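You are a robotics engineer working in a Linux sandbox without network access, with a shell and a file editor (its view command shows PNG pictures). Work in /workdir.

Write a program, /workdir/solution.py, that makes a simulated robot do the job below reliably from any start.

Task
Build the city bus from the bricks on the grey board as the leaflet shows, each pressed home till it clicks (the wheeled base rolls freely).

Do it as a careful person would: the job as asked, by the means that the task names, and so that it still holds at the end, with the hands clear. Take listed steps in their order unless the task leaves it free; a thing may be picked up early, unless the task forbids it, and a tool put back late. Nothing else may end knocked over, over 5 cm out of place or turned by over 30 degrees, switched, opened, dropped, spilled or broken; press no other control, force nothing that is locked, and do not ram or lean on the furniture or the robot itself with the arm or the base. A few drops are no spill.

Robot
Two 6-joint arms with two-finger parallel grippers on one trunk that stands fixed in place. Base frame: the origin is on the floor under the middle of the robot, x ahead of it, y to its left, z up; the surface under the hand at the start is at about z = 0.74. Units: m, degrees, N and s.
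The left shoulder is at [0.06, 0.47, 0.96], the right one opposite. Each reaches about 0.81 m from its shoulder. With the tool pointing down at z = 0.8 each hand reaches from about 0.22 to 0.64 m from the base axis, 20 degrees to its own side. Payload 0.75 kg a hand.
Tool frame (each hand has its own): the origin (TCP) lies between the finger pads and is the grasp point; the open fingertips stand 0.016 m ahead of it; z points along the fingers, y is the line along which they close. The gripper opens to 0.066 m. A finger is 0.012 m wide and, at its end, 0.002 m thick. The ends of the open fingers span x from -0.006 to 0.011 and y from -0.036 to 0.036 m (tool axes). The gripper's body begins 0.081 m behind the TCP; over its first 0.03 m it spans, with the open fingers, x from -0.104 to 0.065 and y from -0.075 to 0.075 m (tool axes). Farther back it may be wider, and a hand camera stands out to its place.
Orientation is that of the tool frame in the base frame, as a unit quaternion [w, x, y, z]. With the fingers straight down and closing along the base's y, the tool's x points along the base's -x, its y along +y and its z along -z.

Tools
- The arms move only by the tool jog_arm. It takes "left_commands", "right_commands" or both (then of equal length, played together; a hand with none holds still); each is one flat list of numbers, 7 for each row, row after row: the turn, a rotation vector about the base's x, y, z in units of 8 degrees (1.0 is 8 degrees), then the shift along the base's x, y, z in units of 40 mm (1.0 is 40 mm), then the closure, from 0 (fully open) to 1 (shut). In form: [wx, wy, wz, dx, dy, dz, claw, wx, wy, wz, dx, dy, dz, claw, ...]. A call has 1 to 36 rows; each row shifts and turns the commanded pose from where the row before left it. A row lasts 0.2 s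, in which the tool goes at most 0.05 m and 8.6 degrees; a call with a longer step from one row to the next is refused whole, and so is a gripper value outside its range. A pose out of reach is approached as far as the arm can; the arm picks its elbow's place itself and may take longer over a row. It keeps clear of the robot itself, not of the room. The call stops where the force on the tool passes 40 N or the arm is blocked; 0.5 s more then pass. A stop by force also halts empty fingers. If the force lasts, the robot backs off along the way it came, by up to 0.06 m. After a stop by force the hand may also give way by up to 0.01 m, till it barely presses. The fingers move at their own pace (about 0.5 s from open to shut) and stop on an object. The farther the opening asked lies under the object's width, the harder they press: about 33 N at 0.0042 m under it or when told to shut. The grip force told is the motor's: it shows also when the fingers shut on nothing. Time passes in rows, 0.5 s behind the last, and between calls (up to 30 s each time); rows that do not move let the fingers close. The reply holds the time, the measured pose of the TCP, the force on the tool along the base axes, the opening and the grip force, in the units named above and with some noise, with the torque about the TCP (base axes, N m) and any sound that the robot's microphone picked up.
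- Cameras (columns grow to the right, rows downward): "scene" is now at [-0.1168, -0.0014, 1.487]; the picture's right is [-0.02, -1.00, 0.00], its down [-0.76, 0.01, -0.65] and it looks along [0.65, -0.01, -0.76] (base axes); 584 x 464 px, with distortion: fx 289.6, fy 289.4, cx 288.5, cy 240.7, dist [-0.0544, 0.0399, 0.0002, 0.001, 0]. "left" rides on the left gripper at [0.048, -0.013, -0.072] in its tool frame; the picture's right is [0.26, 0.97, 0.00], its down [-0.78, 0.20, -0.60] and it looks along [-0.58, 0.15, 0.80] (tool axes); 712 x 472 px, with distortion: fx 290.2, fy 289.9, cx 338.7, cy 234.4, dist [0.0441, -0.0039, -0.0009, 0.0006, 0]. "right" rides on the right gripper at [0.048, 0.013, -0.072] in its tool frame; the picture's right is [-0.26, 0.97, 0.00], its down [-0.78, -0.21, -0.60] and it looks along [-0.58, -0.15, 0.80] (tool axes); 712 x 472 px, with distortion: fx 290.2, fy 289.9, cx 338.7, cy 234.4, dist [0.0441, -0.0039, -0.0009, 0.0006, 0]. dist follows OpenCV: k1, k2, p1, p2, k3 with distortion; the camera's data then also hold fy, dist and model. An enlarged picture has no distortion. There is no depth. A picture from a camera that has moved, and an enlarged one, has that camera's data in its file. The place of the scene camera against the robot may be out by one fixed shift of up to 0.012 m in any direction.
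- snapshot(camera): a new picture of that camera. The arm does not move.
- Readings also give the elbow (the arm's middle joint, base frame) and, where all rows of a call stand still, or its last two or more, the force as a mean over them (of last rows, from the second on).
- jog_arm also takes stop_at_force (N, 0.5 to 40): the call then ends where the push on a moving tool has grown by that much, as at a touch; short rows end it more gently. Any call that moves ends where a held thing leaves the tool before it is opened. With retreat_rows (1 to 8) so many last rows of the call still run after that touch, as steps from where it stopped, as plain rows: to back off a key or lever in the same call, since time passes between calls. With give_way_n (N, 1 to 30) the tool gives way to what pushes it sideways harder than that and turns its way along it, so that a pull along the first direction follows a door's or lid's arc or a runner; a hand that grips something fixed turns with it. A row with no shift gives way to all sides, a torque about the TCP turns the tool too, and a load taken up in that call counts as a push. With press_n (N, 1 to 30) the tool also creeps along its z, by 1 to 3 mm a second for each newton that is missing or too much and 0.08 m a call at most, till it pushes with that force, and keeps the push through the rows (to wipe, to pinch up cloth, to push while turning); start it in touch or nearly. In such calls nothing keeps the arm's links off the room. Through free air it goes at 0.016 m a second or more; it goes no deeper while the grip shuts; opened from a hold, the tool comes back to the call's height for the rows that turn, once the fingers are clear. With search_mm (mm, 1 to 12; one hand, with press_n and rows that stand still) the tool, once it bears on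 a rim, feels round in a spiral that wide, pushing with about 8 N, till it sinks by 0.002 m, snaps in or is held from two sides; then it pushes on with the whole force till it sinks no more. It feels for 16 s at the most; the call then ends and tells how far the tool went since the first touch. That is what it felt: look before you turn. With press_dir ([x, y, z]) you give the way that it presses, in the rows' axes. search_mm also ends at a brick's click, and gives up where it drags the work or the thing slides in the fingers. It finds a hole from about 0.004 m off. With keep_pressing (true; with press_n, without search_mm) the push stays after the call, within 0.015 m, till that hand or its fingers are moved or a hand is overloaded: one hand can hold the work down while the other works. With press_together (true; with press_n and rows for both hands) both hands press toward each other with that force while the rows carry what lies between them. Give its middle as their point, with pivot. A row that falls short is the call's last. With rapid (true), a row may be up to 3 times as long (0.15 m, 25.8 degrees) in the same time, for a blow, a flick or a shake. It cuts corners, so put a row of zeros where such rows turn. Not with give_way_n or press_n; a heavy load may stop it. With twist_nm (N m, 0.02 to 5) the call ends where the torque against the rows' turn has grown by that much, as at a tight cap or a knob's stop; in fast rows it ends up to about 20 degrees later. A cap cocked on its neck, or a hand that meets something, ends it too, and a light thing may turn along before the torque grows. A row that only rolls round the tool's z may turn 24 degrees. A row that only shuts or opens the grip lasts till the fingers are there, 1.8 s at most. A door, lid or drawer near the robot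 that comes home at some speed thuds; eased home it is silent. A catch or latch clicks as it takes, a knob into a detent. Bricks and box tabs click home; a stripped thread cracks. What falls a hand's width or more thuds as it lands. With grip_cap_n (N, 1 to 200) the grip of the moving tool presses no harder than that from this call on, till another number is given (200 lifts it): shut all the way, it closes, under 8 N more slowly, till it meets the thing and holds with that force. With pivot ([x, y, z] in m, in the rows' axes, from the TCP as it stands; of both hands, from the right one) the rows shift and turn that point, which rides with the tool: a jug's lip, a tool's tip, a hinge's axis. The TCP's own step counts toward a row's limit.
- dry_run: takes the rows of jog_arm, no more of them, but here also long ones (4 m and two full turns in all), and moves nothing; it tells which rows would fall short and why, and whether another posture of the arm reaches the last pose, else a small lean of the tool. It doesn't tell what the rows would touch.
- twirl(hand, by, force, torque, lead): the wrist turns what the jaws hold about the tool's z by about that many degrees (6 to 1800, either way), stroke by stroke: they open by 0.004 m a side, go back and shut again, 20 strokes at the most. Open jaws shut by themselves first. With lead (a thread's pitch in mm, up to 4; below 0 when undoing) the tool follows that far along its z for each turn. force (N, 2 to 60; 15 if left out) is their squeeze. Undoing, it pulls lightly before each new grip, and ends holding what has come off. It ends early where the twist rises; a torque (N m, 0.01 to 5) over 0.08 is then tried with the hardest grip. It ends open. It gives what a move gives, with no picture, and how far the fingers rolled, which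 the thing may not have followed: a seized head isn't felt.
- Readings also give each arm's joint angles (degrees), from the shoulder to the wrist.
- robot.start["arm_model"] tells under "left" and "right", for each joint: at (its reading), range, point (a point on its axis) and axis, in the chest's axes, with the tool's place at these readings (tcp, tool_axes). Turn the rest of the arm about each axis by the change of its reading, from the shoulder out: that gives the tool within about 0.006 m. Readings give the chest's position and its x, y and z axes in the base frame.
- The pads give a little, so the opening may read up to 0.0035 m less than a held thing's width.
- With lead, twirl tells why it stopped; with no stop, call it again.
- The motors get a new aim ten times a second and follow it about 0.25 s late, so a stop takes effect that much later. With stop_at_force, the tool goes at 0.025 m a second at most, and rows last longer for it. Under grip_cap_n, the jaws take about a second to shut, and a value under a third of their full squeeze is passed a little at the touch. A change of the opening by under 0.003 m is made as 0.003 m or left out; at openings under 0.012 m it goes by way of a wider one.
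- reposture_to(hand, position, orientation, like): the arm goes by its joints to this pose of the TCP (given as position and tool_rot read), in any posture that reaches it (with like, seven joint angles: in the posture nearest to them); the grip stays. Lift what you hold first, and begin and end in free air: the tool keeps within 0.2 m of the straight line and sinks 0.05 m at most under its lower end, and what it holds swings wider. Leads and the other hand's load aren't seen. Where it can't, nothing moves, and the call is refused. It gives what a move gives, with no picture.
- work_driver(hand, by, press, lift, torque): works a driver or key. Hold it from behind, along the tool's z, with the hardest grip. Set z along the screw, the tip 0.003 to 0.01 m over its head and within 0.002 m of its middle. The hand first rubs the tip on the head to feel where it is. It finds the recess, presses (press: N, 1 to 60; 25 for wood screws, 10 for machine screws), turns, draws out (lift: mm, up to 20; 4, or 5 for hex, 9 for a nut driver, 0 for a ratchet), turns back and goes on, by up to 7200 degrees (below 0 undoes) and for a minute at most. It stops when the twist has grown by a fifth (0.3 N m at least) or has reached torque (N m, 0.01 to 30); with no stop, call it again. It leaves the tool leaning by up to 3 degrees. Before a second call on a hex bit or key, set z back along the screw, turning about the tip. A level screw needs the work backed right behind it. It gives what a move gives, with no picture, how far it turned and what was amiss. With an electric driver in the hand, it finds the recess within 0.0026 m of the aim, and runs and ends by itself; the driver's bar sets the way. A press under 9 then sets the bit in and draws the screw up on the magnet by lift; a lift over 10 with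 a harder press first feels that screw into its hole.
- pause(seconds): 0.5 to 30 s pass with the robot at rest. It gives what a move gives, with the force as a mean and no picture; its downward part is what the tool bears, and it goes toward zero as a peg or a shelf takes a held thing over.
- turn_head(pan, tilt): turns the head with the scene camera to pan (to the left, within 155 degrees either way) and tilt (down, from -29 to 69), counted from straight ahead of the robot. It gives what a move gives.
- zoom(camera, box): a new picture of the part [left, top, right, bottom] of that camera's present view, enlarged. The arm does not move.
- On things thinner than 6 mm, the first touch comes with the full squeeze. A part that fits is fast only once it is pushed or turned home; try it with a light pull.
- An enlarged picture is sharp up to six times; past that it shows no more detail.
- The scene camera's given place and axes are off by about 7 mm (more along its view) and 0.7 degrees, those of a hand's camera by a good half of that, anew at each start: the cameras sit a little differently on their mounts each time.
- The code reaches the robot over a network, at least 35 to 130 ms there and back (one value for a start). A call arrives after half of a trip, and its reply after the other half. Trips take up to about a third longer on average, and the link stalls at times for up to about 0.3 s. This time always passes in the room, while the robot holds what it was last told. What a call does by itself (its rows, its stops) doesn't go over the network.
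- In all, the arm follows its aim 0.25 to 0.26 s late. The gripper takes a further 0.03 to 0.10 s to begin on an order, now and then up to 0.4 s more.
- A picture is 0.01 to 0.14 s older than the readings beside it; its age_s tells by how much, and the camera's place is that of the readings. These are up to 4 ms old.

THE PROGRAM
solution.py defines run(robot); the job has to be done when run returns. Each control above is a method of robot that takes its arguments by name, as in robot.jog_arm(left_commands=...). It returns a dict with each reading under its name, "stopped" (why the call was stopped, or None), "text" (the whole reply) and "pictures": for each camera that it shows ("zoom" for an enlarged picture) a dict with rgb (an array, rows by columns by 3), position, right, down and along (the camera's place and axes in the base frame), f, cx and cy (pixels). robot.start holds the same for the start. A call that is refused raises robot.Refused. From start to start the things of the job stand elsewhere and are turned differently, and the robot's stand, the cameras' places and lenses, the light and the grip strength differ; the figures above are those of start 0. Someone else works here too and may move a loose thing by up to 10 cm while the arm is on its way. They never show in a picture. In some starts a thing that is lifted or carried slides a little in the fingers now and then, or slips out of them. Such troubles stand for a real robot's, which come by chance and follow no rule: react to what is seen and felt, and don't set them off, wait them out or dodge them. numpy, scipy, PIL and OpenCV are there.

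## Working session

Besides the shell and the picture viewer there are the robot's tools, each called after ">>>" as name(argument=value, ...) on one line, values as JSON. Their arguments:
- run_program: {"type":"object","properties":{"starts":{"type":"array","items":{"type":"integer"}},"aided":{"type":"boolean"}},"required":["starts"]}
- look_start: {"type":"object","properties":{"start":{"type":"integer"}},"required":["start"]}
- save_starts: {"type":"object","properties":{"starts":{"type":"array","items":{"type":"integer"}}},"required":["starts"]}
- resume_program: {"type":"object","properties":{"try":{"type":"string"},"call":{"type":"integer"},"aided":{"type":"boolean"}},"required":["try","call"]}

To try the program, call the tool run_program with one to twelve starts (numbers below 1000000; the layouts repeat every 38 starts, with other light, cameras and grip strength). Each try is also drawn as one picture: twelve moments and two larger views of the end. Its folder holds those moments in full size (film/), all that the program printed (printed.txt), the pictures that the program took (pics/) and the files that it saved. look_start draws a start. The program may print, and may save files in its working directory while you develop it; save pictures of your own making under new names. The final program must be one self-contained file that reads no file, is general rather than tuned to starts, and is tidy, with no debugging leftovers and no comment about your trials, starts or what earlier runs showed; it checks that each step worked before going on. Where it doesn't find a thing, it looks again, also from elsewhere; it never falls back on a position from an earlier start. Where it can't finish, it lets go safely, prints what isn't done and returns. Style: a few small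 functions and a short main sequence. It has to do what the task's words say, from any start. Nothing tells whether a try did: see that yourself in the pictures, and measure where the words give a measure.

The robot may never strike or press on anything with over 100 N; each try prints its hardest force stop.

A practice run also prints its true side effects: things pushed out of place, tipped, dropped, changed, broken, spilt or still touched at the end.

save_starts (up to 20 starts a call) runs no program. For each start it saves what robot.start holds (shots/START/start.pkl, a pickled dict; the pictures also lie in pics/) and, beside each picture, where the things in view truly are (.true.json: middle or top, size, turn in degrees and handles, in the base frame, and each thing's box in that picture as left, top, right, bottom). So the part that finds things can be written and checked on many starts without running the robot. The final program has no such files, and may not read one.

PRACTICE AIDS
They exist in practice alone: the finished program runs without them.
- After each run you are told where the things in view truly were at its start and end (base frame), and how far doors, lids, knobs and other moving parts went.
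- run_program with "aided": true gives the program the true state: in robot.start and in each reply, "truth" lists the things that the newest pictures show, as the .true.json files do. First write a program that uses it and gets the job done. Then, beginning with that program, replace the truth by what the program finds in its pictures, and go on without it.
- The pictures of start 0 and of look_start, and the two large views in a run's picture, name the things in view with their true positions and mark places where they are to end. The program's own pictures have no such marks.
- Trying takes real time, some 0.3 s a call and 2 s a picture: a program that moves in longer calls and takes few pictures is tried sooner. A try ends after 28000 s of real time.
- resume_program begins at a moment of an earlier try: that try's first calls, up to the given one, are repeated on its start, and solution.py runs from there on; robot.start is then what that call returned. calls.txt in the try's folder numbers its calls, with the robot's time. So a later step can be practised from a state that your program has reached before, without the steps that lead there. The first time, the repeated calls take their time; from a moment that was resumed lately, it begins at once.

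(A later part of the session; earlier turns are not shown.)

>>> run_program(starts=[21,23,24,14,20], aided=true)

```text
start 21: the program ran to its end; ended at 2751 s after 1378 calls; force stops 0; side effects: none; picture: runs/024_start21/film.png
truly, at the start (base frame, m): black wheeled base middle [0.63, -0.279, 0.764], turned 87.0 degrees; blue one-by-eight brick middle [0.371, -0.284, 0.758], turned 87.0 degrees; blue one-by-eight brick middle [0.39, 0.28, 0.758], turned -113.0 degrees; red two-by-four sloped brick middle [0.589, -0.16, 0.758], turned 92.0 degrees; yellow one-by-four window frame middle [0.533, -0.224, 0.767], turned -34.0 degrees; yellow one-by-four window frame middle [0.504, 0.124, 0.767], turned -175.0 degrees; white one-by-four window frame middle [0.471, 0.289, 0.767], turned 24.0 degrees; white one-by-four window frame middle [0.675, 0.279, 0.767], turned 39.0 degrees; red four-by-four building plate middle [0.484, 0.195, 0.751], turned 137.0 degrees; red four-by-four building plate middle [0.433, -0.36, 0.751], turned -104.0 degrees; yellow one-by-two brick middle [0.569, 0.228, 0.758], turned 161.0 degrees; building board middle [0.523, -0.016, 0.743], turned -93.0 degrees; toy wheel middle [0.593, -0.212, 0.76], turned to -0.0 degrees (shut 0.0, open 360.0); toy wheel middle [0.586, -0.342, 0.76], turned to -0.0 degrees (shut 0.0, open 360.0)
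truly, at the end (base frame, m): black wheeled base middle [0.533, -0.256, 0.764], turned -63.0 degrees; blue one-by-eight brick middle [0.547, -0.231, 0.79], turned -63.0 degrees; blue one-by-eight brick middle [0.505, -0.253, 0.79], turned 117.0 degrees; red two-by-four sloped brick middle [0.562, -0.313, 0.79], turned -63.0 degrees; yellow one-by-four window frame middle [0.505, -0.253, 0.818], turned 117.0 degrees; white one-by-four window frame middle [0.551, -0.292, 0.818], turned -153.0 degrees; white one-by-four window frame middle [0.5, -0.192, 0.818], turned 27.0 degrees; red four-by-four building plate middle [0.54, -0.27, 0.841], turned 117.0 degrees; red four-by-four building plate middle [0.511, -0.214, 0.841], turned -63.0 degrees; yellow one-by-two brick middle [0.551, -0.292, 0.854], turned -153.0 degrees; toy wheel middle [0.527, -0.332, 0.76], turned to 50.1 degrees (shut 0.0, open 360.0); toy wheel middle [0.468, -0.217, 0.76], turned to 18.4 degrees (shut 0.0, open 360.0); toy wheel middle [0.599, -0.296, 0.76], turned to 16.3 degrees (shut 0.0, open 360.0); toy wheel middle [0.539, -0.18, 0.76], turned to 28.7 degrees (shut 0.0, open 360.0)
truly, parts that move: toy wheel turns from 0 (shut) to 360 (open) degrees: -0 at the start, -0.2 to 1.8 on the way, 1.6 at the end; toy wheel turns from 0 (shut) to 360 (open) degrees: -0 at the start, -0.2 to 1.8 on the way, 1.6 at the end; toy wheel turns from 0 (shut) to 360 (open) degrees: -0 at the start, -0.2 to 4.2 on the way, 4.2 at the end; toy wheel turns from 0 (shut) to 360 (open) degrees: -0 at the start, -0.2 to -0 on the way, -0.2 at the end; toy wheel turns from 0 (shut) to 360 (open) degrees: 1.6 at the start, 1.6 to 4.4 on the way, 4.4 at the end; toy wheel turns from 0 (shut) to 360 (open)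 degrees: 4.6 at the start, 4.6 to 4.6 on the way, 4.6 at the end; toy wheel turns from 0 (shut) to 360 (open) degrees: 4.5 at the start, 4.5 to 4.5 on the way, 4.5 at the end; toy wheel turns from 0 (shut) to 360 (open) degrees: 4.6 at the start, 4.6 to 4.6 on the way, 4.6 at the end
Setback: DROP1.
Setback: DROP3.
Setback: DROP5.
Setback: the white window is not where it was.
Setback: DROP7.
Setback: DROP9.
The bus is built, and every piece has clicked home.
calls 1378 real 4224 cpu 1176

start 23: the program ran to its end; ended at 1550 s after 749 calls; force stops 0; side effects: none; picture: runs/024_start23/film.png
truly, at the start (base frame, m): black wheeled base middle [0.578, -0.242, 0.764], turned -91.0 degrees; blue one-by-eight brick middle [0.415, -0.435, 0.755], turned -145.0 degrees; blue one-by-eight brick middle [0.571, 0.199, 0.758], turned 158.0 degrees; red two-by-four sloped brick middle [0.457, -0.193, 0.758], turned 177.0 degrees; yellow one-by-four window frame middle [0.429, -0.334, 0.767], turned -121.0 degrees; yellow one-by-four window frame middle [0.62, 0.134, 0.767], turned -15.0 degrees; white one-by-four window frame middle [0.401, 0.212, 0.767], turned 75.0 degrees; white one-by-four window frame middle [0.465, 0.302, 0.767], turned 54.0 degrees; red four-by-four building plate middle [0.497, 0.405, 0.745], turned 150.0 degrees; red four-by-four building plate middle [0.551, -0.376, 0.751], turned -74.0 degrees; yellow one-by-two brick middle [0.674, 0.217, 0.758], turned -98.0 degrees; toy wheel middle [0.539, -0.177, 0.76], turned to 0.0 degrees (shut 0.0, open 360.0); building board middle [0.537, -0.027, 0.743], turned -91.0 degrees; toy wheel middle [0.538, -0.307, 0.76], turned to 0.0 degrees (shut 0.0, open 360.0); toy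 wheel middle [0.619, -0.178, 0.76], turned to 0.0 degrees (shut 0.0, open 360.0); toy wheel middle [0.618, -0.308, 0.76], turned to 0.0 degrees (shut 0.0, open 360.0)
truly, at the end (base frame, m): black wheeled base middle [0.536, -0.271, 0.764], turned 119.0 degrees; blue one-by-eight brick middle [0.522, -0.296, 0.79], turned 119.0 degrees; blue one-by-eight brick middle [0.564, -0.273, 0.79], turned -61.0 degrees; red two-by-four sloped brick middle [0.439, -0.485, 0.746], turned -91.0 degrees; yellow one-by-four window frame middle [0.43, -0.334, 0.767], turned -121.0 degrees; yellow one-by-four window frame middle [0.62, 0.134, 0.767], turned -15.0 degrees; white one-by-four window frame middle [0.402, 0.213, 0.767], turned 75.0 degrees; white one-by-four window frame middle [0.466, 0.302, 0.767], turned 54.0 degrees; red four-by-four building plate middle [0.497, 0.405, 0.745], turned 150.0 degrees; red four-by-four building plate middle [0.46, -0.174, 0.751], turned 28.0 degrees; yellow one-by-two brick middle [0.675, 0.217, 0.758], turned -98.0 degrees; toy wheel middle [0.532, -0.347, 0.76], turned to -36.5 degrees (shut 0.0, open 360.0); toy wheel middle [0.469, -0.233, 0.76], turned to -21.4 degrees (shut 0.0, open 360.0); toy wheel middle [0.602, -0.309, 0.76], turned to -18.3 degrees (shut 0.0, open 360.0); toy wheel middle [0.54, -0.194, 0.76], turned to -27.4 degrees (shut 0.0, open 360.0)
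truly, parts that move: toy wheel turns from 0 (shut) to 360 (open) degrees: 0 at the start, 0 to 0 on the way, 0 at the end; toy wheel turns from 0 (shut) to 360 (open) degrees: 0 at the start, 0 to 0 on the way, 0 at the end; toy wheel turns from 0 (shut) to 360 (open) degrees: 0 at the start, 0 to 0 on the way, 0 at the end; toy wheel turns from 0 (shut) to 360 (open) degrees: 0 at the start, 0 to 0 on the way, 0 at the end; toy wheel turns from 0 (shut) to 360 (open) degrees: -8.4 at the start, -8.4 to -8.4 on the way, -8.4 at the end; toy wheel turns from 0 (shut) to 360 (open) degrees: -8.3 at the start, -8.3 to -8.3 on the way, -8.3 at the end; toy wheel turns from 0 (shut) to 360 (open) degrees: -8.4 at the start, -8.4 to -8.4 on the way, -8.4 at the end; toy wheel turns from 0 (shut) to 360 (open) degrees: -8.3 at the start, -8.3 to -8.3 on the way, -8.3 at the end
Setback: DROP0.
Setback: DROP2.
Setback: the right arm was stopped: stopped in row 19 (right hand): the held thing left the tool; the commanded pose is now the measured one.
Setback: neither hand gets at the red sloped brick.
Setback: neither hand gets at the red sloped brick.
Setback: neither hand gets at the red sloped brick.
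Setback: neither hand gets at the red sloped brick.
Setback: neither hand gets at the red sloped brick.
Setback: neither hand gets at the red sloped brick.
Setback: neither hand gets at the red sloped brick.
Setback: neither hand gets at the red sloped brick.
Setback: neither hand gets at the red sloped brick.
Setback: neither hand gets at the red sloped brick.
Not done: the red sloped brick is not on the bus; the yellow window is not on the bus; the yellow window is not on the bus; the white window is not on the bus; the white window is not on the bus; the red 4x4 plate is not on the bus; the red 4x4 plate is not on the bus; the yellow 1x2 brick is not on the bus.
calls 749 real 2699 cpu 838

start 24: the program ran to its end; ended at 2355 s after 1172 calls; force stops 0; side effects: none; picture: runs/024_start24/film.png
truly, at the start (base frame, m): black wheeled base middle [0.581, -0.235, 0.764], turned -89.0 degrees; blue one-by-eight brick middle [0.363, -0.247, 0.752], turned 93.0 degrees; blue one-by-eight brick middle [0.371, 0.218, 0.756], turned -105.0 degrees; red two-by-four sloped brick middle [0.485, -0.172, 0.758], turned -84.0 degrees; yellow one-by-four window frame middle [0.41, -0.224, 0.767], turned -106.0 degrees; yellow one-by-four window frame middle [0.493, 0.125, 0.767], turned 50.0 degrees; white one-by-four window frame middle [0.629, 0.407, 0.761], turned -87.0 degrees; white one-by-four window frame middle [0.565, 0.194, 0.767], turned 161.0 degrees; red four-by-four building plate middle [0.656, 0.309, 0.751], turned -2.0 degrees; red four-by-four building plate middle [0.522, -0.379, 0.751], turned 84.0 degrees; yellow one-by-two brick middle [0.449, 0.26, 0.758], turned 139.0 degrees; toy wheel middle [0.54, -0.17, 0.76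], turned to 0.0 degrees (shut 0.0, open 360.0); building board middle [0.535, -0.02, 0.743], turned -90.0 degrees; toy wheel middle [0.542, -0.3, 0.76], turned to 0.0 degrees (shut 0.0, open 360.0); toy wheel middle [0.62, -0.169, 0.76], turned to 0.0 degrees (shut 0.0, open 360.0); toy wheel middle [0.622, -0.299, 0.76], turned to 0.0 degrees (shut 0.0, open 360.0)
truly, at the end (base frame, m): black wheeled base middle [0.523, -0.304, 0.764], turned -89.0 degrees; blue one-by-eight brick middle [0.547, -0.319, 0.79], turned -89.0 degrees; blue one-by-eight brick middle [0.499, -0.32, 0.79], turned -89.0 degrees; red two-by-four sloped brick middle [0.522, -0.24, 0.79], turned 91.0 degrees; yellow one-by-four window frame middle [0.499, -0.32, 0.818], turned 91.0 degrees; yellow one-by-four window frame middle [0.547, -0.319, 0.819], turned 91.0 degrees; white one-by-four window frame middle [0.523, -0.376, 0.818], turned 1.0 degrees; white one-by-four window frame middle [0.522, -0.264, 0.819], turned -179.0 degrees; red four-by-four building plate middle [0.522, -0.288, 0.841], turned 1.0 degrees; red four-by-four building plate middle [0.523, -0.352, 0.841], turned -179.0 degrees; yellow one-by-two brick middle [0.522, -0.264, 0.854], turned -180.0 degrees; toy wheel middle [0.483, -0.369, 0.76], turned to 64.6 degrees (shut 0.0, open 360.0); toy wheel middle [0.482, -0.239, 0.76], turned to 57.9 degrees (shut 0.0, open 360.0); toy wheel middle [0.562, -0.238, 0.76], turned to 43.4 degrees (shut 0.0, open 360.0)
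truly, parts that move: toy wheel turns from 0 (shut) to 360 (open) degrees: 0 at the start, 0 to 0 on the way, -0 at the end; toy wheel turns from 0 (shut) to 360 (open) degrees: 0 at the start, 0 to 0 on the way, -0 at the end; toy wheel turns from 0 (shut) to 360 (open) degrees: 0 at the start, 0 to 0 on the way, -0 at the end; toy wheel turns from 0 (shut) to 360 (open) degrees: 0 at the start, 0 to 0 on the way, -0 at the end; toy wheel turns from 0 (shut) to 360 (open) degrees: -0.7 at the start, -0.7 to -0.7 on the way, -0.7 at the end; toy wheel turns from 0 (shut) to 360 (open) degrees: -0.1 at the start, -0.1 to -0.1 on the way, -0.1 at the end; toy wheel turns from 0 (shut) to 360 (open) degrees: -0 at the start, -0 to -0 on the way, -0 at the end; toy wheel turns from 0 (shut) to 360 (open) degrees: -0 at the start, -0 to -0 on the way, -0 at the end
Setback: DROP0.
Setback: DROP2.
Setback: DROP4.
Setback: DROP6.
Setback: DROP8.
Setback: the right arm was stopped: stopped in row 19 (right hand): the held thing left the tool; the commanded pose is now the measured one.
The bus is built, and every piece has clicked home.
calls 1172 real 3891 cpu 1175

start 14: the program ran to its end; ended at 2257 s after 1140 calls; force stops 0; side effects: none; picture: runs/024_start14/film.png
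truly, at the start (base frame, m): black wheeled base middle [0.556, -0.289, 0.764], turned -19.0 degrees; blue one-by-eight brick middle [0.353, -0.268, 0.758], turned -90.0 degrees; blue one-by-eight brick middle [0.354, 0.131, 0.758], turned -88.0 degrees; red two-by-four sloped brick middle [0.408, -0.238, 0.758], turned 179.0 degrees; yellow one-by-four window frame middle [0.485, -0.43, 0.767], turned 73.0 degrees; yellow one-by-four window frame middle [0.568, 0.083, 0.767], turned -16.0 degrees; white one-by-four window frame middle [0.465, 0.306, 0.767], turned 57.0 degrees; white one-by-four window frame middle [0.389, 0.24, 0.767], turned -164.0 degrees; red four-by-four building plate middle [0.559, 0.164, 0.751], turned -123.0 degrees; red four-by-four building plate middle [0.352, -0.396, 0.751], turned -21.0 degrees; yellow one-by-two brick middle [0.465, 0.169, 0.758], turned 45.0 degrees; toy wheel middle [0.508, -0.23, 0.76], turned to -0.0 degrees (shut 0.0, open 360.0); toy wheel middle [0.481, -0.306, 0.76], turned to -0.0 degrees (shut 0.0, open 360.0); building board middle [0.485, -0.07, 0.743], turned -90.0 degrees; toy wheel middle [0.631, -0.272, 0.76], turned to -0.0 degrees (shut 0.0, open 360.0); toy wheel middle [0.604, -0.348, 0.76], turned to -0.0 degrees (shut 0.0, open 360.0)
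truly, at the end (base frame, m): black wheeled base middle [0.54, -0.264, 0.764], turned -75.0 degrees; blue one-by-eight brick middle [0.521, -0.286, 0.79], turned 105.0 degrees; blue one-by-eight brick middle [0.567, -0.273, 0.79], turned -75.0 degrees; red two-by-four sloped brick middle [0.523, -0.203, 0.79], turned 105.0 degrees; yellow one-by-four window frame middle [0.521, -0.286, 0.818], turned 105.0 degrees; yellow one-by-four window frame middle [0.567, -0.273, 0.818], turned -75.0 degrees; white one-by-four window frame middle [0.559, -0.334, 0.818], turned 15.0 degrees; white one-by-four window frame middle [0.529, -0.226, 0.818], turned -165.0 degrees; red four-by-four building plate middle [0.536, -0.249, 0.841], turned -75.0 degrees; red four-by-four building plate middle [0.553, -0.311, 0.841], turned 105.0 degrees; yellow one-by-two brick middle [0.529, -0.226, 0.854], turned -165.0 degrees; toy wheel middle [0.518, -0.338, 0.76], turned to 66.5 degrees (shut 0.0, open 360.0); toy wheel middle [0.484, -0.212, 0.76], turned to 64.1 degrees (shut 0.0, open 360.0); toy wheel middle [0.561, -0.191, 0.76], turned to 54.2 degrees (shut 0.0, open 360.0)
truly, parts that move: toy wheel turns from 0 (shut) to 360 (open) degrees: -0 at the start, -0.3 to -0 on the way, -0.3 at the end; toy wheel turns from 0 (shut) to 360 (open) degrees: -0 at the start, -0 to -0 on the way, -0 at the end; toy wheel turns from 0 (shut) to 360 (open) degrees: -0 at the start, -0 to -0 on the way, -0 at the end; toy wheel turns from 0 (shut) to 360 (open) degrees: -0 at the start, -0 to -0 on the way, -0 at the end; toy wheel turns from 0 (shut) to 360 (open) degrees: 0.6 at the start, 0.6 to 0.6 on the way, 0.6 at the end; toy wheel turns from 0 (shut) to 360 (open) degrees: 0.6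 at the start, 0.6 to 0.6 on the way, 0.6 at the end; toy wheel turns from 0 (shut) to 360 (open) degrees: 0.7 at the start, 0.7 to 0.7 on the way, 0.7 at the end; toy wheel turns from 0 (shut) to 360 (open) degrees: -0.7 at the start, -0.7 to -0.7 on the way, -0.7 at the end
Setback: DROP0.
Setback: DROP2.
Setback: DROP4.
Setback: the yellow window is not where it was.
Setback: DROP6.
Setback: DROP8.
The bus is built, and every piece has clicked home.
calls 1140 real 4145 cpu 1615

start 20: the program ran to its end; ended at 2988 s after 1415 calls; force stops 14, the hardest at 51 N; side effects: bus on the floor; picture: runs/024_start20/film.png
truly, at the start (base frame, m): black wheeled base middle [0.634, -0.265, 0.764], turned 103.0 degrees; blue one-by-eight brick middle [0.362, -0.231, 0.752], turned 95.0 degrees; blue one-by-eight brick middle [0.47, 0.239, 0.758], turned 21.0 degrees; red two-by-four sloped brick middle [0.458, -0.138, 0.758], turned 179.0 degrees; yellow one-by-four window frame middle [0.523, -0.317, 0.767], turned -90.0 degrees; yellow one-by-four window frame middle [0.625, 0.201, 0.767], turned -173.0 degrees; white one-by-four window frame middle [0.637, 0.271, 0.767], turned 117.0 degrees; white one-by-four window frame middle [0.577, 0.45, 0.761], turned 82.0 degrees; red four-by-four building plate middle [0.524, 0.332, 0.751], turned 51.0 degrees; red four-by-four building plate middle [0.4, -0.359, 0.75], turned 52.0 degrees; yellow one-by-two brick middle [0.398, 0.426, 0.755], turned 100.0 degrees; building board middle [0.535, 0.03, 0.743], turned -90.0 degrees; toy wheel middle [0.58, -0.21, 0.76], turned to -0.0 degrees (shut 0.0, open 360.0); toy wheel middle [0.659, -0.193, 0.76], turned to -0.0 degrees (shut 0.0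, open 360.0); toy wheel middle [0.609, -0.337, 0.76], turned to -0.0 degrees (shut 0.0, open 360.0)
truly, at the end (base frame, m): blue one-by-eight brick middle [0.458, 0.117, 0.044], turned 58.0 degrees; red two-by-four sloped brick middle [0.48, 0.198, 0.044], turned 58.0 degrees; yellow one-by-four window frame middle [0.46, 0.116, 0.074], turned -122.0 degrees; white one-by-four window frame middle [0.468, 0.175, 0.075], turned 148.0 degrees; white one-by-four window frame middle [0.41, 0.081, 0.074], turned 148.0 degrees; red four-by-four building plate middle [0.524, 0.332, 0.751], turned 51.0 degrees; yellow one-by-two brick middle [0.398, 0.426, 0.755], turned 100.0 degrees
truly, parts that move: toy wheel turns from 0 (shut) to 360 (open) degrees: -0 at the start, -0 to 1.5 on the way, 1.5 at the end; toy wheel turns from 0 (shut) to 360 (open) degrees: -0 at the start, -1.1 to -0 on the way, -1.1 at the end; toy wheel turns from 0 (shut) to 360 (open) degrees: -0 at the start, -0.3 to -0 on the way, -0.3 at the end; toy wheel turns from 0 (shut) to 360 (open) degrees: -0 at the start, -0.3 to -0 on the way, -0.3 at the end; toy wheel turns from 0 (shut) to 360 (open) degrees: -0.3 at the start, -0.3 to -0.3 on the way, -0.3 at the end; toy wheel turns from 0 (shut) to 360 (open) degrees: 0.9 at the start, 0.9 to 0.9 on the way, 0.9 at the end; toy wheel turns from 0 (shut) to 360 (open) degrees: -0.4 at the start, -0.4 to -0.4 on the way, -0.4 at the end; toy wheel turns from 0 (shut) to 360 (open) degrees: 0.9 at the start, 0.9 to 0.9 on the way, 0.9 at the end
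Setback: DROP1.
Setback: DROP3.
Setback: the fingers do not get round the white window.
Setback: DROP5.
Setback: DROP7.
Setback: the right arm falls short of its aim.
Setback: the right arm falls short of its aim.
Setback: the right hand came down on something.
Setback: the right arm was stopped: stopped in row 8 (right hand): the force on the tool passed its limit at 51 N (the readings are from after the stop); the commanded pose is now the measured one.
Setback: the right arm was stopped: stopped in row 8 (right hand): the force on the tool passed its limit at 46 N (the readings are from after the stop); the commanded pose is now the measured one.
Setback: the black wheeled base is not where it was.
Setback: the black wheeled base is not in sight.
Setback: the black wheeled base is not in sight.
Not done: the red 4x4 plate is not on the bus; the yellow 1x2 brick is not on the bus; 9 of the pieces on the bus did not click home; the bus is not seen standing as built.
calls 1415 real 5165 cpu 1966
```

```bash
cd /workdir && ls && wc -l src/* && cat mk.sh
```

```text
dev.py
ed.py
exp
m.sh
mk.sh
mont.py
mv.sh
old
pics
runs
see.py
shots
solution.py
src
start0
sum.sh
t.sh
tl.py
tmp
tr.sh
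   77 src/a_geom.py
  234 src/b_shapes.py
  188 src/c_view.py
  206 src/d_arm.py
  199 src/e_survey.py
  261 src/f_plan.py
  231 src/g_skills.py
  139 src/h_main.py
 1535 total
#!/bin/bash
cd /workdir; cat src/*.py "$@" > solution.py; python -c "exec(open('/workdir/solution.py').read())" && wc -l solution.py; rm -f trace.txt log.pkl
```

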